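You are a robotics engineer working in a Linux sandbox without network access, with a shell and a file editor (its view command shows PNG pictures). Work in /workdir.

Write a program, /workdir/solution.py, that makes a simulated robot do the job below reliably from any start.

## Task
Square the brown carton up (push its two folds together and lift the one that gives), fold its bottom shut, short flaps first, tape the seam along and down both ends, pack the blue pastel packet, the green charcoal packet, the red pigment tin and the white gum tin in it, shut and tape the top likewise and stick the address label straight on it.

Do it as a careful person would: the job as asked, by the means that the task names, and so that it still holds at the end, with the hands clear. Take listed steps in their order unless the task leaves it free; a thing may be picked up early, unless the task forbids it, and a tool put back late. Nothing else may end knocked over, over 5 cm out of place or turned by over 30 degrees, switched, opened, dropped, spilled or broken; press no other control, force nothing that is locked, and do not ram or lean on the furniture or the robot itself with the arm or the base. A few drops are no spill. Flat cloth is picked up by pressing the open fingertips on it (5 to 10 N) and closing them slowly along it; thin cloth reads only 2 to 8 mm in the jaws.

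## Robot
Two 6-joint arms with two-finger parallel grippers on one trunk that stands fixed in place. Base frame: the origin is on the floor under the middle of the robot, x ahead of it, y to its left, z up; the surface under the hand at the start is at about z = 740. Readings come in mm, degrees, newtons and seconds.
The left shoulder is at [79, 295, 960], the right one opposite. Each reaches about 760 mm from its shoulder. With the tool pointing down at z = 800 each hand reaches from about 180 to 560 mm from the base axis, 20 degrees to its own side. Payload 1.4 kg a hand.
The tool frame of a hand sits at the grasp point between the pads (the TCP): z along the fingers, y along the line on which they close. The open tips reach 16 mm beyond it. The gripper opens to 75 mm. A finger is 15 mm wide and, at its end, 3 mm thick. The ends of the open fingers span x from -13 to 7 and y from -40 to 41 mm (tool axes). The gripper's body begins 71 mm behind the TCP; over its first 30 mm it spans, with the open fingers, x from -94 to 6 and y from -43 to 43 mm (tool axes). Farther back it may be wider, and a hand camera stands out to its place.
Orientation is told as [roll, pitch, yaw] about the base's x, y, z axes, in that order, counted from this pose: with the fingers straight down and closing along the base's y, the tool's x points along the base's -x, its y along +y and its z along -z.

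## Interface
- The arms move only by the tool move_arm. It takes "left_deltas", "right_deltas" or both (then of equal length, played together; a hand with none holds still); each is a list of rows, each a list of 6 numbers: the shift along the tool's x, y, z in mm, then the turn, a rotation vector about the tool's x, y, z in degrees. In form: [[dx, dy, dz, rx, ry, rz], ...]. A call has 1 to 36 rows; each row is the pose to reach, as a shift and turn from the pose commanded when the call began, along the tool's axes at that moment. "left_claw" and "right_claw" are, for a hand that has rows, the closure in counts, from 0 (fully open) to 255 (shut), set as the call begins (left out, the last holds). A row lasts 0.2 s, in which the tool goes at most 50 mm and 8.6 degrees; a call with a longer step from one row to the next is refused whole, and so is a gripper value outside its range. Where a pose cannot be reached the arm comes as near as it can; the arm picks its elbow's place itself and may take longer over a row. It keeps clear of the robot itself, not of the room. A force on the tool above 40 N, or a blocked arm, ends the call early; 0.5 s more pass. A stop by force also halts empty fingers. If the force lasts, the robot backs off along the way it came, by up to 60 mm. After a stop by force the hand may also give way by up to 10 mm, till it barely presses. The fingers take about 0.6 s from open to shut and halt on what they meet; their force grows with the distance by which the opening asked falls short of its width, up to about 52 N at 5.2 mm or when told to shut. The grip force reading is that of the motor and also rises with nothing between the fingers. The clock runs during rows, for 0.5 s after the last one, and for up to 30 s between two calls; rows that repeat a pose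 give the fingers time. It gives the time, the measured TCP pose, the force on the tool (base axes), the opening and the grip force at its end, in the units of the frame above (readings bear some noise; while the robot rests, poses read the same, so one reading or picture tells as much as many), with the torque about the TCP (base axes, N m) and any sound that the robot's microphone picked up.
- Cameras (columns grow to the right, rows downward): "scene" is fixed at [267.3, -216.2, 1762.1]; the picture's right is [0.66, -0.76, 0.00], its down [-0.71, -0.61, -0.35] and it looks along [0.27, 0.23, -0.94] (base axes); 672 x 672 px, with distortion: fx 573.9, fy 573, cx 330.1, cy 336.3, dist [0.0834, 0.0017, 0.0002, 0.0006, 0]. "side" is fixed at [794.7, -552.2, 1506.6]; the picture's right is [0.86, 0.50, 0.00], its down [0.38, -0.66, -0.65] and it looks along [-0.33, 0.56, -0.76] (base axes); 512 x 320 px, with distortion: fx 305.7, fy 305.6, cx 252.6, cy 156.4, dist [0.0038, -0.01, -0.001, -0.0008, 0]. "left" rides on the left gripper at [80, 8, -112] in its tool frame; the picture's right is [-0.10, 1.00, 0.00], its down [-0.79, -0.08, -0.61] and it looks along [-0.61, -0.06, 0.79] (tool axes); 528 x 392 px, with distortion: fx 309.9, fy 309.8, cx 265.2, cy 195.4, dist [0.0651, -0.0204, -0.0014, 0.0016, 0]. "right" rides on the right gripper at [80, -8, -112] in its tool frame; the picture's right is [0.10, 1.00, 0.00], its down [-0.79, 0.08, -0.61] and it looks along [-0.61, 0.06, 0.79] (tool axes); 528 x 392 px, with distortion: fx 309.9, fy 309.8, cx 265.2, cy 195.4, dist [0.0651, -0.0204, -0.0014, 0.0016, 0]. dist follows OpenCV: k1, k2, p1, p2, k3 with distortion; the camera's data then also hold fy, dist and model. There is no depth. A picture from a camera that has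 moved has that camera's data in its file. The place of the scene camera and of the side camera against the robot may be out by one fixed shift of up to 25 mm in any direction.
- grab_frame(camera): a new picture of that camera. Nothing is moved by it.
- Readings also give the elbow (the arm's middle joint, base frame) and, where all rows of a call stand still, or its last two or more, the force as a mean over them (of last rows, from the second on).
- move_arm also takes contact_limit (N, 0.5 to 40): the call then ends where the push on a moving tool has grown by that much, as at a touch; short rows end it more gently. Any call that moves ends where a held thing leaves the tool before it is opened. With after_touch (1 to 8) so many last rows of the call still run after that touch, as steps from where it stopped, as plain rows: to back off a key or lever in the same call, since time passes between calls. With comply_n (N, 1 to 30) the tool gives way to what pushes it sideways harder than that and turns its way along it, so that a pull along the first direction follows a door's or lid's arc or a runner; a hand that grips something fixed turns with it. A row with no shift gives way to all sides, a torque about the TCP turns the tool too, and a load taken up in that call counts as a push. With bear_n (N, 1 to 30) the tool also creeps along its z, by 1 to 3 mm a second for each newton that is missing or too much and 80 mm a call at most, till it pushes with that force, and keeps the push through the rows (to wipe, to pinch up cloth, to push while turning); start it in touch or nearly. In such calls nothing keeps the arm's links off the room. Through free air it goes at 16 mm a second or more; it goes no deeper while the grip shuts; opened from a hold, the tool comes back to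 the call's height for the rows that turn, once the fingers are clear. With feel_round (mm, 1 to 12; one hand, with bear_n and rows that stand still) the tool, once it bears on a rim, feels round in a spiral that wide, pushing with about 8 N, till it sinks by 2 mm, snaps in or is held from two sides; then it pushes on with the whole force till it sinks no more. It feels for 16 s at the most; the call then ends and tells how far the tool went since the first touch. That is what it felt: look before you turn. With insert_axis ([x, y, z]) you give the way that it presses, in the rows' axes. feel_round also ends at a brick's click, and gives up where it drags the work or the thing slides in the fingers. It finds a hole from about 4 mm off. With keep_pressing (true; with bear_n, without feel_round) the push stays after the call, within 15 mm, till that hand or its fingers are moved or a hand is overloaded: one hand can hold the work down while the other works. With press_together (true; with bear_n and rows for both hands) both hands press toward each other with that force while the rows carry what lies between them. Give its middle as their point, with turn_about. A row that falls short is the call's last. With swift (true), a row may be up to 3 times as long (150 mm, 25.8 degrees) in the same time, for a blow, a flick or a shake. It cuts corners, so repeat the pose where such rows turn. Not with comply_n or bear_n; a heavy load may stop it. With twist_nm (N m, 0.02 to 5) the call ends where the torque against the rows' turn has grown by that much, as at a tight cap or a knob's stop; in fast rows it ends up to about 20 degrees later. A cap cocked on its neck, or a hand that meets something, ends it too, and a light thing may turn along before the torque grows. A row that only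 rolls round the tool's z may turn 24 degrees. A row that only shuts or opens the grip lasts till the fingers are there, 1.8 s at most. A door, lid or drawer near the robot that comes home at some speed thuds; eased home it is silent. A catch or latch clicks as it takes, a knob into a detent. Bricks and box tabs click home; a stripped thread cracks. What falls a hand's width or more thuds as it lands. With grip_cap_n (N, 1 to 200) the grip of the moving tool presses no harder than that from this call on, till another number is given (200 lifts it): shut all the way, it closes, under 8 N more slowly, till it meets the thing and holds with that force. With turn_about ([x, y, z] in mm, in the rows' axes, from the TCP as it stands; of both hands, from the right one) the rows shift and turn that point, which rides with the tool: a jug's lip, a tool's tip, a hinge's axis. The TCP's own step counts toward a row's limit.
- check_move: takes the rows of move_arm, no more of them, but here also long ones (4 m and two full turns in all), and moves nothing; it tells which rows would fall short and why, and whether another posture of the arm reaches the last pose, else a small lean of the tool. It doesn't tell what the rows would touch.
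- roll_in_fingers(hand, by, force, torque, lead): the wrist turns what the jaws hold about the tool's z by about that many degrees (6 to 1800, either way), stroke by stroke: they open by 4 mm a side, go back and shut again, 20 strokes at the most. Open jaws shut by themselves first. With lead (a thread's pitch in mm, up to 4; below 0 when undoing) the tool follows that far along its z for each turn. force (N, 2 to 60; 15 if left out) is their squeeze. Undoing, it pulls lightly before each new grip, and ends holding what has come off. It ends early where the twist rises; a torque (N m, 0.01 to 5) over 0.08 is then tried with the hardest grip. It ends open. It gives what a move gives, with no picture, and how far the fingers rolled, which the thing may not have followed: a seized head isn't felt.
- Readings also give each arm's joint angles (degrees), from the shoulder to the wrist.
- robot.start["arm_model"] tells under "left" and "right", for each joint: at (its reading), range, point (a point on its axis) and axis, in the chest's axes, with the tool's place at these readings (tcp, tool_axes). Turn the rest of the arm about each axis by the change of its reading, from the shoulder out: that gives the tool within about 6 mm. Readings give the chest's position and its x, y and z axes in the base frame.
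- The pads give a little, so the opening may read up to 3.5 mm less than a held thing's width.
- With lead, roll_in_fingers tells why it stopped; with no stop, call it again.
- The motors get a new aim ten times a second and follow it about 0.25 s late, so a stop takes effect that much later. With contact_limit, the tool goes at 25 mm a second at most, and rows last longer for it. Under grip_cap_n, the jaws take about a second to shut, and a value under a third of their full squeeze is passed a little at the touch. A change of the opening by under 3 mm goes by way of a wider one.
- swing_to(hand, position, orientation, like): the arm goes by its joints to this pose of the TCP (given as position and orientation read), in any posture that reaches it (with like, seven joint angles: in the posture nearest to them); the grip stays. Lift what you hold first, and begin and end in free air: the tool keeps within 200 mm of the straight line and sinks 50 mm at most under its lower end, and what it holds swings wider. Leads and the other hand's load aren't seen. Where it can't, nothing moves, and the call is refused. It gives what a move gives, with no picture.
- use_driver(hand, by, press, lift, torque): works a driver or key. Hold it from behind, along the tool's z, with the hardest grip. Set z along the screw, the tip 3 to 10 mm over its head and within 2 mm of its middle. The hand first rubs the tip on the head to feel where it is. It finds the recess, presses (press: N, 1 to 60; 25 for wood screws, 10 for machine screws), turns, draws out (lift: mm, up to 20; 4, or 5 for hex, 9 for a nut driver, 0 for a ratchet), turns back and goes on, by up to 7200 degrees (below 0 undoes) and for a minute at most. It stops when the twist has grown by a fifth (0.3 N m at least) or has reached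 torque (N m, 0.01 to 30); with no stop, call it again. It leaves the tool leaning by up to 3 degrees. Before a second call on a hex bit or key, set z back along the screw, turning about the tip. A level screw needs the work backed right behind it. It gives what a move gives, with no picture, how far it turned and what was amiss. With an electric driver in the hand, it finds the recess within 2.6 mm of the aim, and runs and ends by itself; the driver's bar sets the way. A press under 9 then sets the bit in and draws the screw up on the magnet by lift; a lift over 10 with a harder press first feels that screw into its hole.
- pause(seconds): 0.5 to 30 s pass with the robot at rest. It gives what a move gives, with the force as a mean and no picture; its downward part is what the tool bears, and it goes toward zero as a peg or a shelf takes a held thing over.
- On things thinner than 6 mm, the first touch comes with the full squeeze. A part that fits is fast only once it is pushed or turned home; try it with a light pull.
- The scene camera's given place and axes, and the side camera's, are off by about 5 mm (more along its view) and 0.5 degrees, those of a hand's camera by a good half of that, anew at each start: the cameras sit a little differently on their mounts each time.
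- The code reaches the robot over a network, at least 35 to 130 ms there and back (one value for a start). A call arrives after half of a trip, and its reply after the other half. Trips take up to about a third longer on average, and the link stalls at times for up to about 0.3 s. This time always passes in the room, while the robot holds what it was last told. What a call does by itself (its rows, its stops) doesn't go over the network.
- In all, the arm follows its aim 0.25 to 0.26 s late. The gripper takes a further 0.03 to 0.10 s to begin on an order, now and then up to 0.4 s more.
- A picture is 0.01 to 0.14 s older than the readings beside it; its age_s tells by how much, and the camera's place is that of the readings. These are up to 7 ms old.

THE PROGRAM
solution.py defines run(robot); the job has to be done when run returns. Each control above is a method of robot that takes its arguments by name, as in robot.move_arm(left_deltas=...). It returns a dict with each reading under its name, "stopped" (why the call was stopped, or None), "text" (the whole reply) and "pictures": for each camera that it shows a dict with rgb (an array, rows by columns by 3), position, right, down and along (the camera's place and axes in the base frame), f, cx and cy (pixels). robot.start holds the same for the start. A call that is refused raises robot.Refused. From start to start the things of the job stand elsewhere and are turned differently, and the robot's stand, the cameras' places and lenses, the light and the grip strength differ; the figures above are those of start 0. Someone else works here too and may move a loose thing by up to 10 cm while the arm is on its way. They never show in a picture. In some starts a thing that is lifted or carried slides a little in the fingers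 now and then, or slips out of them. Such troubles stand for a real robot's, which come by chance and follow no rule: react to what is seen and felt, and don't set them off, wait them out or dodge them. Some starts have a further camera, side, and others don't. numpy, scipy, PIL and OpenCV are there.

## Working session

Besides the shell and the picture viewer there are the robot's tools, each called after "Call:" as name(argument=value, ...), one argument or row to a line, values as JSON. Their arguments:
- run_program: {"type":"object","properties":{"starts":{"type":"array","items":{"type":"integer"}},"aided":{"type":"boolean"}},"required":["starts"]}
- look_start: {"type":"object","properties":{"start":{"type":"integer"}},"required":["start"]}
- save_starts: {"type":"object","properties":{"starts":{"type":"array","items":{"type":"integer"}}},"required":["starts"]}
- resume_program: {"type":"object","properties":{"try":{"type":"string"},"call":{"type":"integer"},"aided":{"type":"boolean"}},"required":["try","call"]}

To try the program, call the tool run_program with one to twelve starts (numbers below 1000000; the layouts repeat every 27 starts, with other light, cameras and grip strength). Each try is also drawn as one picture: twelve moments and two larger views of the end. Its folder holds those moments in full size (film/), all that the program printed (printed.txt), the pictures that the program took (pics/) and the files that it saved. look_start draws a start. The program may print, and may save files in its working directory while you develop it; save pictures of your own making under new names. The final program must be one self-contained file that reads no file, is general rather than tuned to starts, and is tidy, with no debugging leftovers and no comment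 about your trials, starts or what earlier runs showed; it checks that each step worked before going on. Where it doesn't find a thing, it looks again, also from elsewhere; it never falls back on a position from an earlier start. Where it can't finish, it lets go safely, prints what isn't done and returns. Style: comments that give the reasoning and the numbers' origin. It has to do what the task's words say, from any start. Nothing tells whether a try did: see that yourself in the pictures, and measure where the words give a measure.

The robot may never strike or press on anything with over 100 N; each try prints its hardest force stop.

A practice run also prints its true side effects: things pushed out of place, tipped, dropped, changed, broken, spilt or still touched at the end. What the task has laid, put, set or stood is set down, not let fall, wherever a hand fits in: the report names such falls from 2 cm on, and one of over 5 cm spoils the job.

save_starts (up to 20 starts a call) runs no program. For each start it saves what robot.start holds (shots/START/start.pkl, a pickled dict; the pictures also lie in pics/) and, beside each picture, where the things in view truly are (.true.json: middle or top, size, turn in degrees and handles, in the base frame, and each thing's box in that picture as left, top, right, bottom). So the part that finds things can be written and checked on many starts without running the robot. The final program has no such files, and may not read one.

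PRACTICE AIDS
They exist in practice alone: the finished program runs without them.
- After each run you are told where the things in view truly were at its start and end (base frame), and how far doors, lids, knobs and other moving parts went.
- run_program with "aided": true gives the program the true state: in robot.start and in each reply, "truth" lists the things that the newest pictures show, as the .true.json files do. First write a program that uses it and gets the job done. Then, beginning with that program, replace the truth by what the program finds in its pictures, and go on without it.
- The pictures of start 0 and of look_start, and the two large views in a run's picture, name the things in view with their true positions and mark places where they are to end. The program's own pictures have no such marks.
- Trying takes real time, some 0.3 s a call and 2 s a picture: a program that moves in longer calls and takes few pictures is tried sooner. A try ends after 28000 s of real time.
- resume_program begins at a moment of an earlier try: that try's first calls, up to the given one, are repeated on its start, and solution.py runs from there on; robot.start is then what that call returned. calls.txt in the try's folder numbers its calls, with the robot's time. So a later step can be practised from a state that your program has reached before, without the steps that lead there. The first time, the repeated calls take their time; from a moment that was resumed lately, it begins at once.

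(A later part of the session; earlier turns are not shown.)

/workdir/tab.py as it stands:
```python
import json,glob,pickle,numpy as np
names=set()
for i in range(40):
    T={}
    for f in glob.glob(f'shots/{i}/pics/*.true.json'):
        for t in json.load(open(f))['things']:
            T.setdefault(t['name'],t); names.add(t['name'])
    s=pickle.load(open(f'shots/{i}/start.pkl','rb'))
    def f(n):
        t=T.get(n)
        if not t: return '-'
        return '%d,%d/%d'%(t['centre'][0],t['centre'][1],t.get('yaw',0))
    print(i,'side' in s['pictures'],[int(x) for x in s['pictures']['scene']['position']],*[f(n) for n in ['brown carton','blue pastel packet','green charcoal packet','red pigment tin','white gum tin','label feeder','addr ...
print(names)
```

View /workdir/v/a.png

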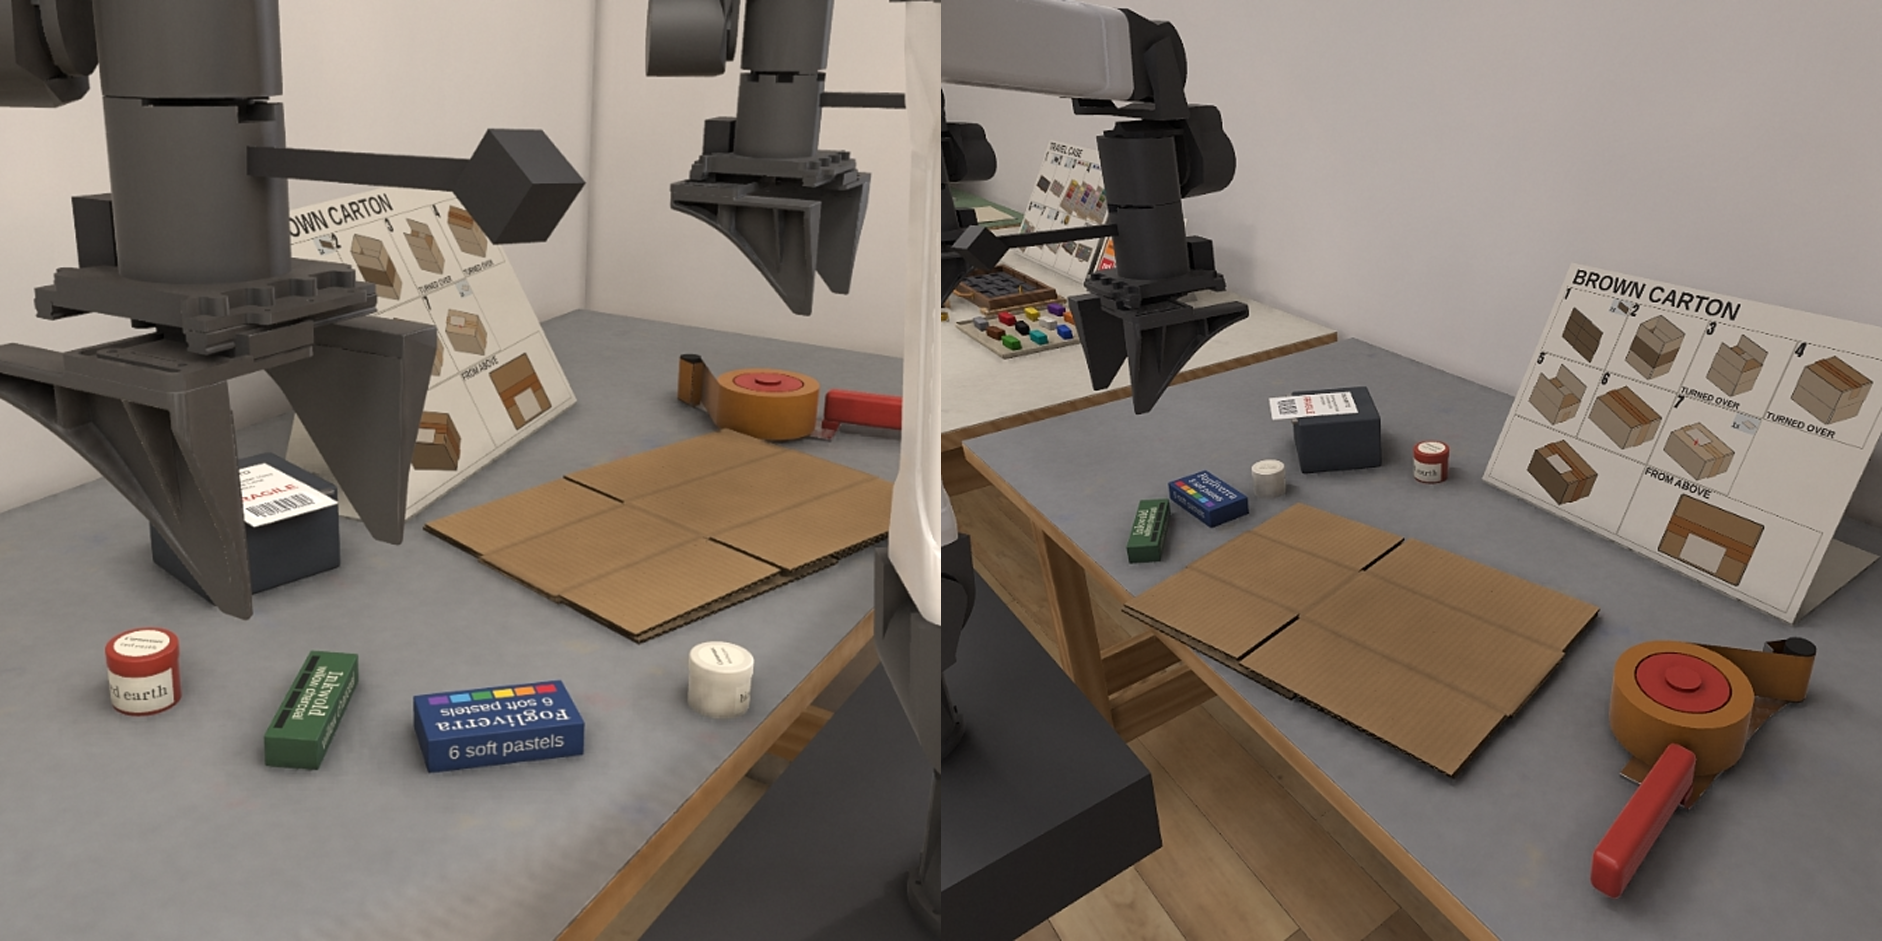

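```bash
cd /workdir; mkdir -p dev
cat > solution.py <<'E'
import numpy as np
from scipy.spatial.transform import Rotation as Rot
R0=np.diag([-1.,1,-1])
def ori(o): return Rot.from_euler('xyz',o,degrees=True).as_matrix()@R0
def run(robot):
    s=robot.start
    print([k for k in dir(robot) if not k.startswith('_')])
    def sw(h,p,o):
        try:
            r=robot.swing_to(hand=h,position=p,orientation=o)
            print(r['text']); print({k:v for k,v in r.items() if k not in('text','pictures')})
        except robot.Refused as e: print('refused',e)
    r=robot.move_arm(right_deltas=[[0,0,-20,0,0,0],[0,0,-40,0,0,0]])
    print(r['text'],r.keys(),r['pictures'].keys())
    print(robot.check_move(right_deltas=[[0,0,-20,0,0,0],[-900,0,-40,0,0,0]]))
    sw('right',[600,-230,900],[0,-30,0]); robot.grab_frame(camera='right')
    sw('right',[620,-330,880],[0,-30,0]); robot.grab_frame(camera='right')
    sw('right',[430,-540,920],[0,30,-20]); robot.grab_frame(camera='right')
    sw('right',[500,-500,860],[0,20,-20]); robot.grab_frame(camera='right')
    sw('right',[400,-560,860],[0,20,-20]); robot.grab_frame(camera='right')
    sw('right',[480,-440,830],[0,0,-90]); robot.grab_frame(camera='right')
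    sw('right',[480,-600,830],[0,0,70]); r=robot.grab_frame(camera='right')
    print(r['text'],r.keys())
E
```

```text
(no output)
```

Call:
run_program(
  starts=[0],
  aided=true,
)

```text
start 0: the program ran to its end; ended at 7 s after 16 calls; force stops 0; side effects: none; picture: runs/003_start0/film.png
truly, at the start (base frame, mm): brown carton middle [450.0, -11.0, 742.0], turned -94.0 degrees; blue pastel packet middle [522.0, 183.0, 752.0], turned 84.0 degrees; brown carton inside top [405.0, -9.0, 828.0], turned -94.0 degrees; green charcoal packet middle [449.0, 226.0, 751.0], turned -95.0 degrees; red pigment tin middle [548.0, 316.0, 761.0], turned -129.0 degrees; white gum tin middle [680.0, 86.0, 758.0], turned 86.0 degrees; address label middle [644.0, 208.0, 815.0], turned -85.0 degrees; brown carton front bottom flap middle [356.0, -5.0, 742.0], turned to 0.0 degrees (shut 90.0, open 0.0); brown carton back bottom flap middle [345.0, -175.0, 752.0], turned to 0.0 degrees (shut 90.0, open 0.0); brown carton left bottom flap middle [362.0, 29.0, 749.0], turned to 0.0 degrees (shut 90.0, open 0.0); brown carton back wall middle [439.0, -181.0, 752.0], turned to 178.0 degrees (shut 90.0, open 0.0); brown carton left wall middle [452.0, 24.0, 749.0], turned to 2.0 degrees (shut 90.0, open 0.0); brown carton front top flap middle [543.0, -17.0, 742.0], turned to 0.0 degrees (shut 90.0, open 0.0); brown carton left top flap middle [542.0, 18.0, 749.0], turned to 0.0 degrees (shut 90.0, open 0.0); brown carton back top flap middle [532.0, -187.0, 752.0], turned to 0.0 degrees (shut 90.0, open 0.0); label feeder middle [670.0, 210.0, 777.0], turned -85.0 degrees
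truly, at the end (base frame, mm): brown carton middle [450.0, -11.0, 742.0], turned -94.0 degrees; blue pastel packet middle [522.0, 183.0, 752.0], turned 84.0 degrees; brown carton inside top [405.0, -9.0, 828.0], turned -94.0 degrees; green charcoal packet middle [449.0, 226.0, 751.0], turned -95.0 degrees; red pigment tin middle [548.0, 316.0, 761.0], turned -129.0 degrees; white gum tin middle [680.0, 86.0, 758.0], turned 86.0 degrees; address label middle [644.0, 208.0, 815.0], turned -85.0 degrees; red tape gun middle [460.0, -442.0, 769.0], turned 11.0 degrees; brown carton left bottom flap middle [362.0, 29.0, 749.0], turned to 0.0 degrees (shut 90.0, open 0.0); brown carton left wall middle [452.0, 24.0, 749.0], turned to 2.0 degrees (shut 90.0, open 0.0); brown carton front bottom flap middle [356.0, -5.0, 742.0], turned to 0.0 degrees (shut 90.0, open 0.0); brown carton left top flap middle [542.0, 18.0, 749.0], turned to 0.0 degrees (shut 90.0, open 0.0); label feeder middle [670.0, 210.0, 777.0], turned -85.0 degrees; brown carton front top flap middle [543.0, -17.0, 742.0], turned to 0.0 degrees (shut 90.0, open 0.0); brown carton right bottom flap middle [347.0, -210.0, 745.0], turned to -0.0 degrees (shut 90.0, open 0.0); brown carton back top flap middle [532.0, -187.0, 752.0], turned to 0.0 degrees (shut 90.0, open 0.0)
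truly, parts that move: brown carton front bottom flap turns from 90 (shut) to 0 (open) degrees: 0 at the start, 0 to 0 on the way, 0 at the end; brown carton back bottom flap turns from 90 (shut) to 0 (open) degrees: 0 at the start, 0 to 0 on the way, 0 at the end; brown carton left bottom flap turns from 90 (shut) to 0 (open) degrees: 0 at the start, 0 to 0 on the way, 0 at the end; brown carton back wall turns from 90 (shut) to 0 (open) degrees: 178 at the start, 178 to 178 on the way, 178 at the end; brown carton left wall turns from 90 (shut) to 0 (open) degrees: 2 at the start, 2 to 2 on the way, 2 at the end; brown carton front top flap turns from 90 (shut) to 0 (open) degrees: 0 at the start, 0 to 0 on the way, 0 at the end; brown carton left top flap turns from 90 (shut) to 0 (open) degrees: 0 at the start, 0 to 0 on the way, 0 at the end; brown carton back top flap turns from 90 (shut) to 0 (open) degrees: 0 at the start, 0 to 0 on the way, 0 at the end
[228.0, 158.0], 'yaw': -94.0}, {'name': 'green charcoal packet', 'centre': [449.0, 226.0, 751.0], 'size': [110.0, 34.0, 22.0], 'yaw': -95.0, 'tilt': 0, 'foot_top_z': [740.0, 762.0]}, {'name': 'red pigment tin', 'centre': [548.0, 316.0, 761.0], 'size': [48.0, 48.0, 42.0], 'yaw': -129.0, 'tilt': 0, 'foot_top_z': [740.0, 782.0]}, {'name': 'white gum tin', 'centre': [680.0, 86.0, 758.0], 'size': [42.0, 42.0, 36.0], 'yaw': 86.0, 'tilt': 0, 'foot_top_z': [740.0, 776.0]}, {'name': 'address label', 'centre': [644.0, 208.0, 815.0], 'size': [76.0, 114.0, 0.0], 'yaw': -85.0, 'tilt': 0, 'foot_top_z': [814.0, 816.0]}, {'name': 'red tape gun', 'centre': [460.0, -442.0, 769.0], 'size': [307.0, 125.0, 58.0], 'yaw': 11.0, 'tilt': 0, 'foot_top_z': [740.0, 798.0], 'handles': [[371.0, -476.0, 769.0]]}, {'name': 'brown carton left bottom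 flap', 'centre': [362.0, 29.0, 749.0], 'handles': [[326.0, 4.0, 750.0]], 'moves': 'turns', 'axis': [-0.06, -1.0, 0.03], 'pivot': [405.0, 27.0, 749.0], 'now': 0.0, 'shut_open': [90.0, 0.0]}, {'name': 'brown carton left wall', 'centre': [452.0, 24.0, 749.0], 'moves': 'turns', 'axis': [-1.0, 0.06, 0.0], 'pivot': [446.0, -61.0, 750.0], 'now': 2.0, 'shut_open': [90.0, 0.0]}, {'name': 'brown carton front bottom flap', 'centre': [356.0, -5.0, 742.0], 'handles': [[324.0, 36.0, 742.0]], 'moves': 'turns', 'axis': [0.06, 1.0, 0.0], 'pivot': [399.0, -8.0, 742.0], 'now': 0.0, 'shut_open': [90.0, 0.0]}, {'name': 'brown carton left top flap', 'centre': [542.0, 18.0, 749.0], 'handles': [[576.0, 16.0, 749.0]], 'moves': 'turns', 'axis': [0.06, 1.0, -0.03], 'pivot': [499.0, 21.0, 749.0], 'now': 0.0, 'shut_open': [90.0, 0.0]}, {'name': 'label feeder', 'centre': [670.0, 210.0, 777.0], 'size': [120.0, 118.0, 75.0], 'yaw': -85.0, 'tilt': 0, 'foot_top_z': [740.0, 815.0]}, {'name': 'brown carton front top flap', 'centre': [543.0, -17.0, 742.0], 'handles': [[578.0, -20.0, 742.0]], 'moves': 'turns', 'axis': [-0.06, -1.0, 0.0], 'pivot': [500.0, -15.0, 742.0], 'now': 0.0, 'shut_open': [90.0, 0.0]}, {'name': 'brown carton back top flap', 'centre': [532.0, -187.0, 752.0], 'handles': [[567.0, -189.0, 752.0]], 'moves': 'turns', 'axis': [0.06, 1.0, 0.0], 'pivot': [489.0, -184.0, 752.0], 'now': 0.0, 'shut_open': [90.0, 0.0]}, {'name': 'brown carton back wall', 'centre': [439.0, -181.0, 752.0], 'moves': 'turns', 'axis': [-1.0, 0.06, 0.0], 'pivot': [431.0, -301.0, 750.0], 'now': 178.0, 'shut_open': [90.0, 0.0]}]}
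taken dict_keys(['stopped', 'text', 'taken', 'truth', 'pictures'])
```

```bash
cd /workdir; ls runs/003_start0 runs/003_start0/*/; cut -c1-900 runs/003_start0/printed.txt | head -60; cat runs/003_start0/calls.txt | cut -c1-200
```

```text
runs/003_start0:
calls.txt
film
film.png
pics
printed.txt
solution.py

runs/003_start0/film/:
00_0s.png
01_0s.png
02_0s.png
03_7s.png
04_7s.png
05_7s.png
06_7s.png
07_7s.png
08_7s.png
09_7s.png
10_7s.png
11_7s.png

runs/003_start0/pics/:
000_left.json
000_left.png
000_right.json
000_right.png
000_scene.json
000_scene.png
000_side.json
000_side.png
004_right.json
004_right.png
006_right.json
006_right.png
008_right.json
008_right.png
010_right.json
010_right.png
012_right.json
012_right.png
014_right.json
014_right.png
017_right.json
017_right.png
['Refused', 'start']
time_s: 1.0
left_position: [323.2, 227.1, 957.0]
left_orientation: [-0.2, 0.0, -0.6]
left_ft_force: [1.0, -0.2, 1.1]
left_moment: [-0.02, 0.01, -0.02]
left_opening: 75.1
left_gripper_force: 0.1
left_joint angles: [13.3, 9.7, 0.0, 99.3, 71.0, 89.8, 12.8]
left_elbow: [123.1, 284.8, 1219.9]
right_position: [269.0, -55.8, 990.5]
right_orientation: [0.1, -1.2, 1.1]
right_ft_force: [-1.5, -1.1, -2.2]
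right_moment: [0.06, -0.07, 0.03]
right_opening: 75.1
right_gripper_force: 0.0
right_joint angles: [44.4, 16.9, 0.0, 82.5, 79.6, 90.7, 43.3]
right_elbow: [129.1, -232.0, 1212.9]
right joints allow a turn about the tool's z of: [70.0, -170.0]
chest position: [0.1, -0.1, 960.1]
chest axes: [[1.0, 0.0, 0.0], [0.0, 1.0, 0.0], [0.0, 0.0, 1.0]] dict_keys(['stopped', 'text', 'time_s', 'left_position', 'left_orientation', 'left_ft_force', 'left_moment', 'left_opening', 'left_gripper_force', 'left_joint angles', 'left_elbow', 'right_position', 'right_orientation', 'right_ft_force', 'right_moment', 'right_opening', 'right_gripper_force', 'right_joint angles', 'right_elbow', "right joints allow a turn about the tool's z of", 'chest position', 'chest axes', 'truth', 'pictures']) dict_keys([])
{'stopped': None, 'text': 'right hand would fall short: row 2 (row 2: joint 4 at its end (1 is at the shoulder); short by 874.0 mm and 0.0 degrees; no clear posture reaches the last pose from here)', 'right hand would fall short': 'row 2 (row 2: joint 4 at its end (1 is at the shoulder); short by 874.0 mm and 0.0 degrees; no clear posture reaches the last pose from here)', 'truth': [{'name': 'brown carton', 'centre': [450.0, -11.0, 742.0], 'size': [240.0, 101.0, 4.0], 'yaw': -94.0, 'tilt': 0, 'foot_top_z': [740.0, 743.0]}, {'name': 'blue pastel packet', 'centre': [522.0, 183.0, 752.0], 'size': [100.0, 54.0, 24.0], 'yaw': 84.0, 'tilt': 0, 'foot_top_z': [740.0, 764.0]}, {'name': 'brown carton inside', 'top': [405.0, -9.0, 828.0], 'size': [228.0, 158.0], 'yaw': -94.0}, {'name': 'green charcoal packet', 'centre': [449.0, 226.0, 751.0], 'size': [110.0, 34.0, 22.0], 'yaw': -95.0, 'tilt': 0, 'f
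time_s: 2.2
left_position: [323.3, 226.9, 957.0]
left_orientation: [-0.2, 0.0, -0.6]
left_ft_force: [-0.4, 0.3, 0.3]
left_moment: [-0.01, 0.01, 0.02]
left_opening: 75.1
left_gripper_force: 0.1
left_joint angles: [13.4, 9.7, 0.0, 99.3, 71.0, 89.8, 12.8]
left_elbow: [123.1, 284.8, 1219.9]
right_position: [582.5, -245.3, 888.6]
right_orientation: [0.7, -25.9, -4.3]
right_ft_force: [-6.5, -3.6, -2.7]
right_moment: [0.12, 0.07, -0.01]
right_opening: 75.1
right_gripper_force: 0.0
right_joint angles: [6.4, 45.7, 0.0, 62.6, 46.0, 94.0, 9.7]
right_elbow: [268.0, -277.1, 1144.2]
chest position: [0.1, -0.2, 960.1]
chest axes: [[1.0, -0.0001, 0.0], [0.0001, 1.0, 0.0001], [0.0, -0.0001, 1.0]]
{'stopped': None, 'time_s': 2.2, 'left_position': [323.3, 226.9, 957.0], 'left_orientation': [-0.2, 0.0, -0.6], 'left_ft_force': [-0.4, 0.3, 0.3], 'left_moment': [-0.01, 0.01, 0.02], 'left_opening': 75.1, 'left_gripper_force': 0.1, 'left_joint angles': [13.4, 9.7, 0.0, 99.3, 71.0, 89.8, 12.8], 'left_elbow': [123.1, 284.8, 1219.9], 'right_position': [582.5, -245.3, 888.6], 'right_orientation': [0.7, -25.9, -4.3], 'right_ft_force': [-6.5, -3.6, -2.7], 'right_moment': [0.12, 0.07, -0.01], 'right_opening': 75.1, 'right_gripper_force': 0.0, 'right_joint angles': [6.4, 45.7, 0.0, 62.6, 46.0, 94.0, 9.7], 'right_elbow': [268.0, -277.1, 1144.2], 'chest position': [0.1, -0.2, 960.1], 'chest axes': [[1.0, -0.0001, 0.0], [0.0001, 1.0, 0.0001], [0.0, -0.0001, 1.0]], 'truth': [{'name': 'brown carton', 'centre': [450.0, -11.0, 742.0], 'size': [240.0, 101.0, 4.0], 'yaw': -94.0, 'tilt': 0, 'foot_top_z': 
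time_s: 3.2
left_position: [323.2, 227.0, 957.0]
left_orientation: [-0.2, 0.0, -0.6]
left_ft_force: [0.3, -0.3, 0.1]
left_moment: [-0.01, 0.0, 0.0]
left_opening: 75.1
left_gripper_force: 0.0
left_joint angles: [13.4, 9.7, 0.0, 99.3, 71.0, 89.8, 12.8]
left_elbow: [123.1, 284.8, 1219.9]
right_position: [612.8, -343.6, 883.2]
right_orientation: [-0.7, -29.4, -3.0]
right_ft_force: [-7.6, -2.2, -1.1]
right_moment: [0.21, 0.01, -0.05]
right_opening: 75.1
right_gripper_force: 0.0
right_joint angles: [-4.4, 50.3, 0.0, 56.7, 43.6, 90.0, -1.2]
right_elbow: [282.1, -317.0, 1129.0]
chest position: [0.1, -0.3, 960.1]
1 1.0 s move_arm
2 1.0 s check_move
3 2.2 s swing_to
4 2.3 s grab_frame
5 3.2 s swing_to
6 3.2 s grab_frame
7 3.4 s grab_frame
8 3.5 s grab_frame
9 3.6 s grab_frame
10 4.8 s swing_to
11 4.9 s grab_frame
12 6.7 s swing_to
13 6.8 s grab_frame
```

```bash
cd /workdir; grep -n "refused\|right_position:\|right_orientation:\|right_joint angles:" runs/003_start0/printed.txt | cut -c1-300; cat > mont.py <<'E'
import sys,cv2,numpy as np,os
def mont(fs,out,cols=3,W=None):
    ims=[cv2.imread(f) for f in fs]
    W=W or ims[0].shape[1]
    H=max(int(i.shape[0]*W/i.shape[1]) for i in ims)
    o=[]
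    for f,i in zip(fs,ims):
        c=np.zeros((H,W,3),np.uint8); h=int(i.shape[0]*W/i.shape[1])
        c[:h]=cv2.resize(i,(W,h),interpolation=cv2.INTER_CUBIC if W>i.shape[1] else cv2.INTER_AREA)
        cv2.putText(c,os.path.basename(f)[:-4],(4,14),0,0.5,(0,255,255),1); o.append(c)
    while len(o)%cols: o.append(np.zeros_like(o[0]))
    cv2.imwrite(out,np.vstack([np.hstack(o[k:k+cols]) for k in range(0,len(o),cols)]))
if __name__=='__main__':
    mont(sys.argv[3:],'v/a.png',int(sys.argv[1]),int(sys.argv[2]))
E
python3 mont.py 3 640 runs/003_start0/pics/0{04,06,08,14,17}_right.png
```

```text
11:right_position: [269.0, -55.8, 990.5]
12:right_orientation: [0.1, -1.2, 1.1]
17:right_joint angles: [44.4, 16.9, 0.0, 82.5, 79.6, 90.7, 43.3]
32:right_position: [582.5, -245.3, 888.6]
33:right_orientation: [0.7, -25.9, -4.3]
38:right_joint angles: [6.4, 45.7, 0.0, 62.6, 46.0, 94.0, 9.7]
52:right_position: [612.8, -343.6, 883.2]
53:right_orientation: [-0.7, -29.4, -3.0]
58:right_joint angles: [-4.4, 50.3, 0.0, 56.7, 43.6, 90.0, -1.2]
63:refused it found no way there; nothing moved
64:refused it found no way there; nothing moved
65:refused it found no way there; nothing moved
75:right_position: [479.2, -448.1, 818.3]
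76:right_orientation: [0.4, 0.1, -85.9]
81:right_joint angles: [-24.5, 49.6, 0.0, 70.9, 59.2, 89.8, 61.4]
95:right_position: [481.8, -598.3, 839.1]
96:right_orientation: [-1.6, 0.2, 66.1]
101:right_joint angles: [-30.4, 60.9, 0.0, 44.9, 72.6, 90.0, -96.4]
```

View /workdir/v/a.png

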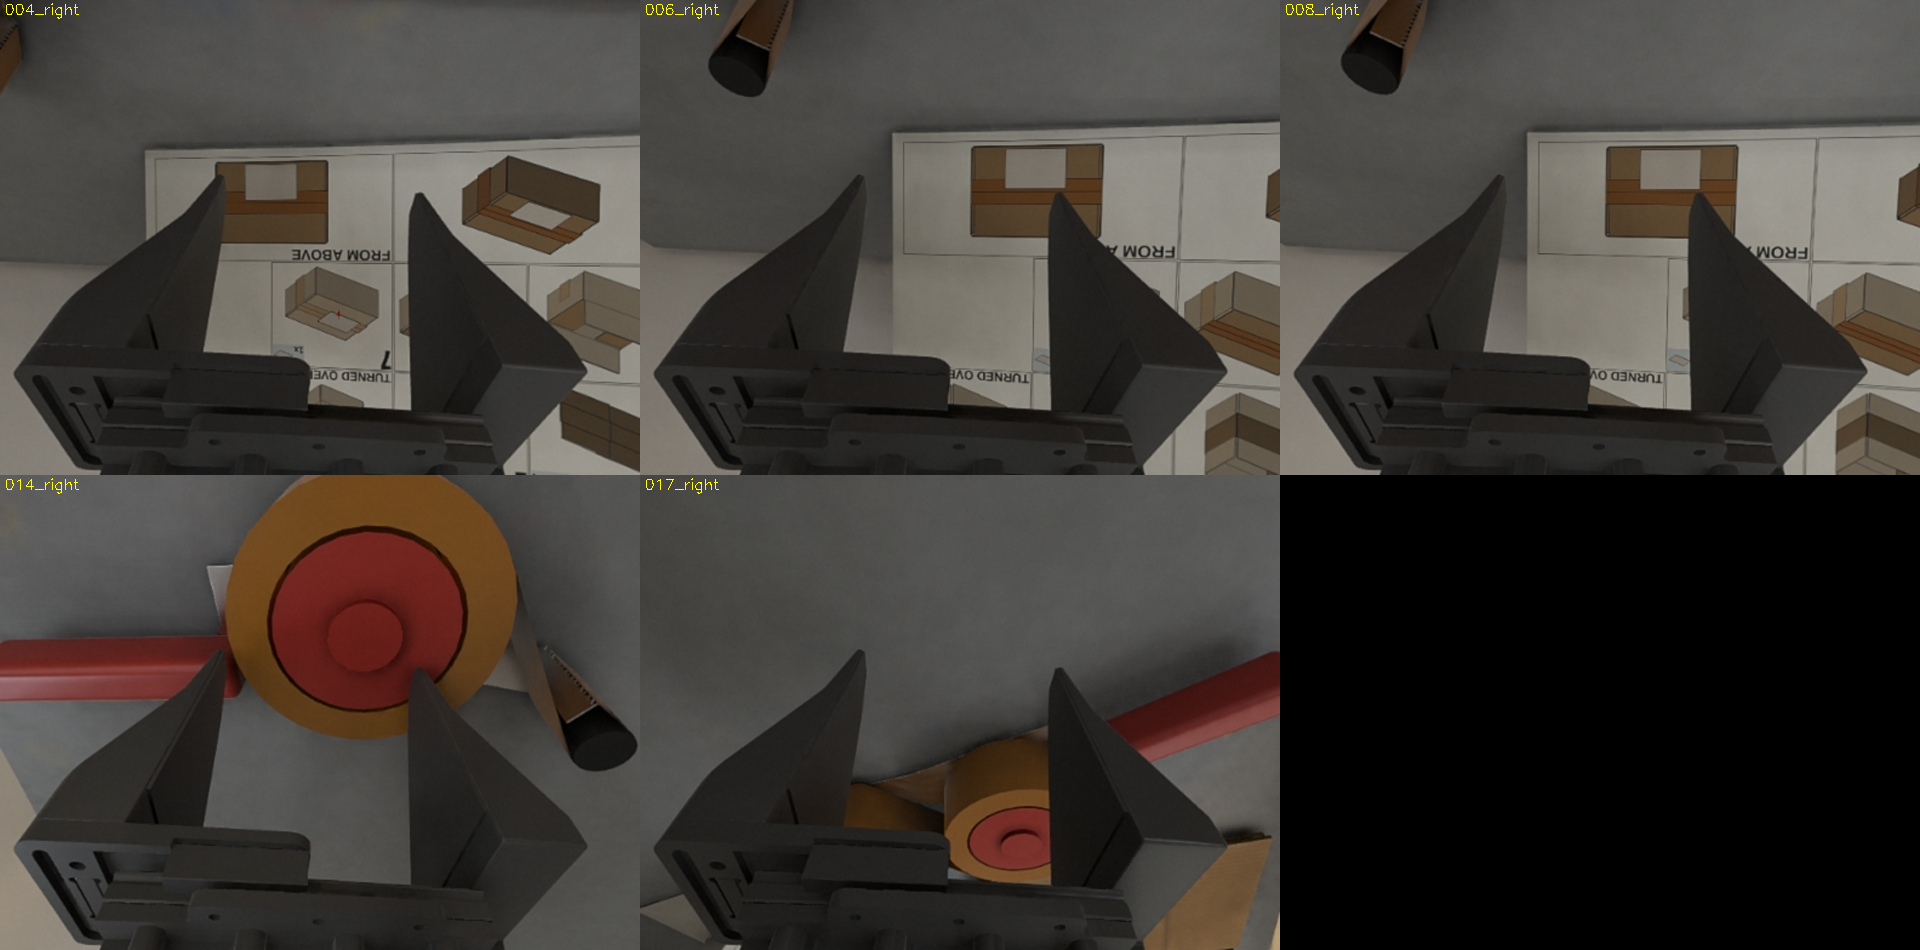

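```bash
cd /workdir; cat > dev/lib0.py <<'E'
import numpy as np, cv2, pickle
from scipy.spatial.transform import Rotation as Rot
np.set_printoptions(precision=1, suppress=True, linewidth=160)
R_DOWN=np.diag([-1.,1,-1])
TABLE=740.
def unit(v):
    v=np.asarray(v,float); return v/np.linalg.norm(v)
def rot(axis,deg):
    a=unit(axis); t=np.radians(deg)
    K=np.array([[0,-a[2],a[1]],[a[2],0,-a[0]],[-a[1],a[0],0]])
    return np.eye(3)+np.sin(t)*K+(1-np.cos(t))*K@K
def rz(d): return rot([0,0,1],d)
def ry(d): return rot([0,1,0],d)
def rx(d): return rot([1,0,0],d)
def ori(o): return Rot.from_euler('xyz',o,degrees=True).as_matrix()@R_DOWN
def rpy(R): return Rot.from_matrix(R@R_DOWN).as_euler('xyz',degrees=True)
def rvec(R): return Rot.from_matrix(R).as_rotvec(degrees=True)
def rmat(v): return Rot.from_rotvec(v,degrees=True).as_matrix()
J6=[0,1,3,4,5,6]
class Kin:
    def __init__(s,m,chest):
        s.q0=np.array(m['at'])[J6]; s.lim=np.array(m['range'])[J6]
        s.pt=np.array(m['point'])[J6]+chest; s.ax=np.array([unit(m['axis'][i]) for i in J6])
        s.p0=np.array(m['tcp'])+chest
        u,_,v=np.linalg.svd(np.array(m['tool_axes']).T); s.R0=u@v
    def chain(s,q):
        R=np.eye(3); t=np.zeros(3); P=[];A=[]
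        for i in range(6):
            P.append(R@s.pt[i]+t); A.append(R@s.ax[i])
            Ri=rot(s.ax[i],q[i]-s.q0[i])
            t=t+R@(s.pt[i]-Ri@s.pt[i]); R=R@Ri
        return R@s.p0+t,R@s.R0,np.array(P),np.array(A)
    def fk(s,q): return s.chain(q)[:2]
    def jac(s,q):
        p,R,P,A=s.chain(q)
        return np.vstack([np.cross(A,p-P).T,A.T])
    def ik(s,p,R,q):
        q=np.array(q,float)
        for _ in range(40):
            pp,RR,P,A=s.chain(q)
            e=np.r_[p-pp,200*np.radians(rvec(R@RR.T))]
            if np.linalg.norm(e)<0.02: break
            J=np.vstack([np.cross(A,pp-P).T,200*A.T])
            d=np.degrees(np.linalg.solve(J.T@J+4*np.eye(6),J.T@e))
            q=np.clip(q+d*min(1,25/np.abs(d).max()),s.lim[:,0],s.lim[:,1])
        return q,np.linalg.norm(e)
class Bot:
    def __init__(s,robot):
        s.robot=robot; s.r=robot.start; st=robot.start
        s.kin={h:Kin(st['arm_model'][h],np.array(st['chest position'])) for h in('left','right')}
        s.cmd={h:s.pose(h) for h in('left','right')}
        s.log=[]
    def pose(s,h): return np.array(s.r[h+'_position']),ori(s.r[h+'_orientation'])
    def q(s,h): return np.array(s.r[h+'_joint angles'])[J6]
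    def F(s,h): return np.array(s.r[h+'_ft_force'])
    def rec(s,tag=''):
        s.log.append(dict(tag=tag,r={k:v for k,v in s.r.items() if k not in('pictures','text')},cmd=dict(s.cmd)))
    def swing(s,h,p,R,like=None):
        kw={} if like is None else dict(like=[float(x) for x in np.insert(like,2,0)])
        s.r=s.robot.swing_to(hand=h,position=[float(x) for x in p],orientation=[float(x) for x in rpy(R)],**kw)
        s.cmd[h]=(np.array(p,float),R); s.rec('swing')
    def rows(s,paths,claw={},**kw):
        n=max(len(v) for v in paths.values())
        paths={h:list(v)+[v[-1]]*(n-len(v)) for h,v in paths.items()}
        for k in range(0,n,36):
            a=dict(kw)
            for h,v in paths.items():
                p0,R0=s.cmd[h]
                a[h+'_deltas']=[[float(x) for x in np.r_[R0.T@(p-p0),rvec(R0.T@R)]] for p,R in v[k:k+36]]
                if h in claw: a[h+'_claw']=int(claw[h])
                s.cmd[h]=v[k:k+36][-1]
            s.r=s.robot.move_arm(**a); s.rec('rows')
            if s.r['stopped']:
                print('STOPPED',s.r['stopped']); break
        return s.r
    def line(s,a,b,step=35,turn=8):
        v=rvec(a[1].T@b[1]); n=int(max(1,np.ceil(np.linalg.norm(b[0]-a[0])/step),np.ceil(np.linalg.norm(v)/turn)))
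        return [(a[0]+(b[0]-a[0])*k/n,a[1]@rmat(v*k/n)) for k in range(1,n+1)]
    def go(s,h,p,R=None,claw=None,step=35,hold=0,**kw):
        R=s.cmd[h][1] if R is None else R
        L=s.line(s.cmd[h],(np.array(p,float),R),step)
        return s.rows({h:L+[L[-1]]*hold},{} if claw is None else {h:claw},**kw)
    def goj(s,h,p,R,claw=None):
        k=s.kin[h]; qa,_=k.ik(*s.cmd[h],s.q(h)); qb,e=k.ik(np.array(p,float),R,qa)
        if e>1: print('unreachable',h,p,qb,e); return False
        n=1
        while True:
            L=[s.cmd[h]]+[k.fk(qa+(qb-qa)*i/n) for i in range(1,n+1)]
            if all(np.linalg.norm(a[0]-b[0])<40 and np.linalg.norm(rvec(a[1].T@b[1]))<8 for a,b in zip(L,L[1:])): break
            n+=1
        s.rows({h:L[1:]},{} if claw is None else {h:claw}); return True
    def settle(s,h,p,R,n=3,tol=2):
        for _ in range(n):
            pm,Rm=s.pose(h); e=np.array(p)-pm; w=rvec(R@Rm.T)
            if np.linalg.norm(e)<tol and np.linalg.norm(w)<1: break
            s.go(h,s.cmd[h][0]+e,rmat(w)@s.cmd[h][1])
    def show(s,h,tag=''):
        p,R=s.pose(h)
        print(tag,h,'t',s.r['time_s'],'p',p,'rpy',rpy(R),'cmd-p',s.cmd[h][0]-p,'F',s.F(h),'op',s.r[h+'_opening'],'q',s.q(h))
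    def pic(s,c):
        r=s.robot.grab_frame(camera=c); s.truth=r.get('truth'); return r['pictures'][c]
    def save(s): pickle.dump(s.log,open('log.pkl','wb'))
E
cat > dev/e1.py <<'E'
def run(robot):
    b=Bot(robot)
    b.swing('right',[330,-300,950],ori([0,0,0]))
    b.swing('left',[330,200,950],ori([0,0,0]))
    rng=np.random.default_rng(0)
    for i in range(14):
        L={}
        for h,y in(('left',250),('right',-300)):
            p=np.array([380,y,920])+rng.uniform(-1,1,3)*[110,110,40]
            L[h]=b.line(b.cmd[h],(p,ori(rng.uniform(-1,1,3)*[20,10,40]+[0,-12,0])))
        b.rows(L)
        if i<4:
            b.show('right'); b.r=robot.pause(seconds=1); b.rec('pause'); b.show('right','  after pause')
        else:
            b.rows({h:[b.cmd[h]]*3 for h in L}); b.log[-1]['tag']='still'
    # gun
    for p,o in (([560,-480,850],[0,0,0]),([560,-520,860],[0,-10,-30]),([590,-420,850],[0,-5,-70]),([520,-420,860],[0,0,-100]),([430,-470,900],[0,0,0])):
        if b.goj('right',p,ori(o)): b.show('right'); b.pic('right')
    # look at the right gripper with the left camera
    b.goj('right',[400,-120,860],ori([0,0,0]))
    b.goj('left',[400,60,930],ori([0,-50,-90])); b.show('left'); b.show('right'); b.pic('left')
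    b.goj('right',[400,-120,860],ori([0,0,90])); b.show('right'); b.pic('left')
    b.go('right',b.cmd['right'][0],claw=255,hold=4); b.pic('left');b.pic('right')
    b.save()
E
cat dev/lib0.py dev/e1.py > solution.py
```

```text
(no output)
```

Call:
run_program(
  starts=[0],
)

```text
start 0: the program ran to its end; ended at 65 s after 42 calls; force stops 0; side effects: none; picture: runs/004_start0/film.png
truly, at the start (base frame, mm): brown carton middle [450.0, -11.0, 742.0], turned -94.0 degrees; blue pastel packet middle [522.0, 183.0, 752.0], turned 84.0 degrees; brown carton inside top [405.0, -9.0, 828.0], turned -94.0 degrees; green charcoal packet middle [449.0, 226.0, 751.0], turned -95.0 degrees; red pigment tin middle [548.0, 316.0, 761.0], turned -129.0 degrees; white gum tin middle [680.0, 86.0, 758.0], turned 86.0 degrees; address label middle [644.0, 208.0, 815.0], turned -85.0 degrees; brown carton front bottom flap middle [356.0, -5.0, 742.0], turned to 0.0 degrees (shut 90.0, open 0.0); brown carton back bottom flap middle [345.0, -175.0, 752.0], turned to 0.0 degrees (shut 90.0, open 0.0); brown carton left bottom flap middle [362.0, 29.0, 749.0], turned to 0.0 degrees (shut 90.0, open 0.0); brown carton back wall middle [439.0, -181.0, 752.0], turned to 178.0 degrees (shut 90.0, open 0.0); brown carton left wall middle [452.0, 24.0, 749.0], turned to 2.0 degrees (shut 90.0, open 0.0); brown carton front top flap middle [543.0, -17.0, 742.0], turned to 0.0 degrees (shut 90.0, open 0.0); brown carton left top flap middle [542.0, 18.0, 749.0], turned to 0.0 degrees (shut 90.0, open 0.0); brown carton back top flap middle [532.0, -187.0, 752.0], turned to 0.0 degrees (shut 90.0, open 0.0); label feeder middle [670.0, 210.0, 777.0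], turned -85.0 degrees
truly, at the end (base frame, mm): blue pastel packet middle [522.0, 183.0, 752.0], turned 84.0 degrees; brown carton inside top [405.0, -9.0, 828.0], turned -94.0 degrees; green charcoal packet middle [449.0, 226.0, 751.0], turned -95.0 degrees; red pigment tin middle [548.0, 316.0, 761.0], turned -129.0 degrees; white gum tin middle [680.0, 86.0, 758.0], turned 86.0 degrees; address label middle [644.0, 208.0, 815.0], turned -85.0 degrees; brown carton back wall middle [439.0, -181.0, 752.0], turned to 178.0 degrees (shut 90.0, open 0.0); brown carton back bottom flap middle [345.0, -175.0, 752.0], turned to 0.0 degrees (shut 90.0, open 0.0); brown carton back top flap middle [532.0, -187.0, 752.0], turned to 0.0 degrees (shut 90.0, open 0.0); brown carton front bottom flap middle [356.0, -5.0, 742.0], turned to 0.0 degrees (shut 90.0, open 0.0); brown carton left bottom flap middle [362.0, 29.0, 749.0], turned to 0.0 degrees (shut 90.0, open 0.0); brown carton left wall middle [452.0, 24.0, 749.0], turned to 2.0 degrees (shut 90.0, open 0.0); brown carton front top flap middle [543.0, -17.0, 742.0], turned to 0.0 degrees (shut 90.0, open 0.0); brown carton left top flap middle [542.0, 18.0, 749.0], turned to 0.0 degrees (shut 90.0, open 0.0); red tape gun middle [474.0, -436.0, 769.0], turned 10.0 degrees; label feeder middle [670.0, 210.0, 777.0], turned -85.0 degrees
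truly, parts that move: brown carton front bottom flap turns from 90 (shut) to 0 (open) degrees: 0 at the start, 0 to 0 on the way, 0 at the end; brown carton back bottom flap turns from 90 (shut) to 0 (open) degrees: 0 at the start, 0 to 0 on the way, 0 at the end; brown carton left bottom flap turns from 90 (shut) to 0 (open) degrees: 0 at the start, 0 to 0 on the way, 0 at the end; brown carton back wall turns from 90 (shut) to 0 (open) degrees: 178 at the start, 178 to 178 on the way, 178 at the end; brown carton left wall turns from 90 (shut) to 0 (open) degrees: 2 at the start, 2 to 2 on the way, 2 at the end; brown carton front top flap turns from 90 (shut) to 0 (open) degrees: 0 at the start, 0 to 0 on the way, 0 at the end; brown carton left top flap turns from 90 (shut) to 0 (open) degrees: 0 at the start, 0 to 0 on the way, 0 at the end; brown carton back top flap turns from 90 (shut) to 0 (open) degrees: 0 at the start, 0 to 0 on the way, 0 at the end
 right t 4.0 p [ 402.8 -253.2  927.6] rpy [ 16.4  -6.5 -38.2] cmd-p [ 0.7  3.7 -4.1] F [ 0.4 -0.1  1.5] op 75.1 q [ -1.   10.7 106.1  48.1  80.9  37.4]
  after pause right t 5.5 p [ 404.  -252.4  927.9] rpy [ 16.7  -6.4 -38.9] cmd-p [-0.5  2.9 -4.4] F [ 0.2 -0.5  2. ] op 75.1 q [ -1.   10.7 106.1  47.9  80.7  38.2]
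 right t 7.7 p [ 331.  -314.6  878.3] rpy [-12.9  -7.1   9.4] cmd-p [ 4.9 -2.4  4. ] F [ 3.5 -1.5 -0.6] op 75.1 q [  5.1   6.4 121.8  43.7 102.4  -4.3]
  after pause right t 9.3 p [ 334.7 -316.7  879. ] rpy [-13.8  -7.6  10.6] cmd-p [ 1.2 -0.3  3.3] F [ 3.6  0.3 -0.2] op 75.1 q [  5.2   6.4 121.8  42.9 103.   -5.5]
 right t 10.8 p [ 421.1 -328.5  891.2] rpy [  7.  -13.1 -13.5] cmd-p [ 0.4  4.1 -0.4] F [-5.5  1.5 -1.4] op 75.1 q [ -7.8  19.2 102.   45.2  84.4   5.6]
  after pause right t 12.4 p [ 419.6 -324.8  891.5] rpy [  8.1 -12.4 -14.3] cmd-p [ 1.9  0.4 -0.7] F [-4.2  0.6 -0.9] op 75.1 q [ -7.8  19.3 101.9  45.7  83.3   6.4]
 right t 14.1 p [ 404.  -335.2  903.2] rpy [ 14.9 -16.4   9.4] cmd-p [-3.3 -0.5  8.1] F [ 3.  -0.7 -1.2] op 75.1 q [-12.6  18.  101.5  51.   70.1 -22.5]
  after pause right t 15.6 p [ 404.  -334.5  903.6] rpy [ 15.2 -16.5   9.4] cmd-p [-3.3 -1.2  7.7] F [ 3.6  0.3 -1. ] op 75.1 q [-12.7  17.9 101.5  51.   69.7 -22.6]
unreachable right [560, -480, 850] [-18.3  70.1  27.   76.8  90.  -18.3] 36.94111840123427
unreachable right [560, -520, 860] [-23.9  67.7  28.1  74.2  91.1   6. ] 32.7759876097417
unreachable right [590, -420, 850] [-15.3  69.5  27.   76.8  94.1  54.6] 25.558245632959864
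 right t 50.5 p [ 519.4 -422.3  865.3] rpy [  1.2  -1.1 -98.1] cmd-p [ 0.6  2.3 -5.3] F [-7.1  2.8 -0.7] op 75.1 q [-19.8  51.   57.3  70.3  90.9  78.3]
 right t 53.7 p [ 434.5 -468.9  890.4] rpy [-0.4  0.6 -2.2] cmd-p [-4.5 -1.1  9.6] F [ 6.2 -1.4 -0.3] op 75.1 q [-22.   43.7  64.7  72.   90.6 -19.8]
 left t 59.2 p [400.1  65.7 920.9] rpy [ -4.6 -47.8 -84.3] cmd-p [-0.1 -5.7  9.1] F [ 4.6 -0.7 -0.8] op 75.1 q [ 22.2  18.4 103.2  36.1  46.4 -55.1]
 right t 59.2 p [ 395.9 -120.8  851.1] rpy [-0.7  1.7  0.8] cmd-p [4.1 0.8 8.9] F [4.3 2.7 0.7] op 75.1 q [25.3 39.2 81.6 61.  89.9 24.5]
 right t 62.5 p [ 398.2 -124.   851.8] rpy [ 1.4  0.8 88.3] cmd-p [1.8 4.  8.2] F [ 3.5  3.  -0.2] op 75.1 q [ 32.9  35.6  87.5  58.6  89.9 -55.4]
```

```bash
cd /workdir; ls runs/004_start0 runs/004_start0/pics | head -40; python3 mont.py 3 640 $(ls runs/004_start0/pics/*.png | grep -v /000_)
```

```text
runs/004_start0:
calls.txt
film
film.png
log.pkl
pics
printed.txt
solution.py

runs/004_start0/pics:
000_left.json
000_left.png
000_right.json
000_right.png
000_scene.json
000_scene.png
000_side.json
000_side.png
041_right.json
041_right.png
043_right.json
043_right.png
047_left.json
047_left.png
050_left.json
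050_left.png
052_left.json
052_left.png
053_right.json
053_right.png
```

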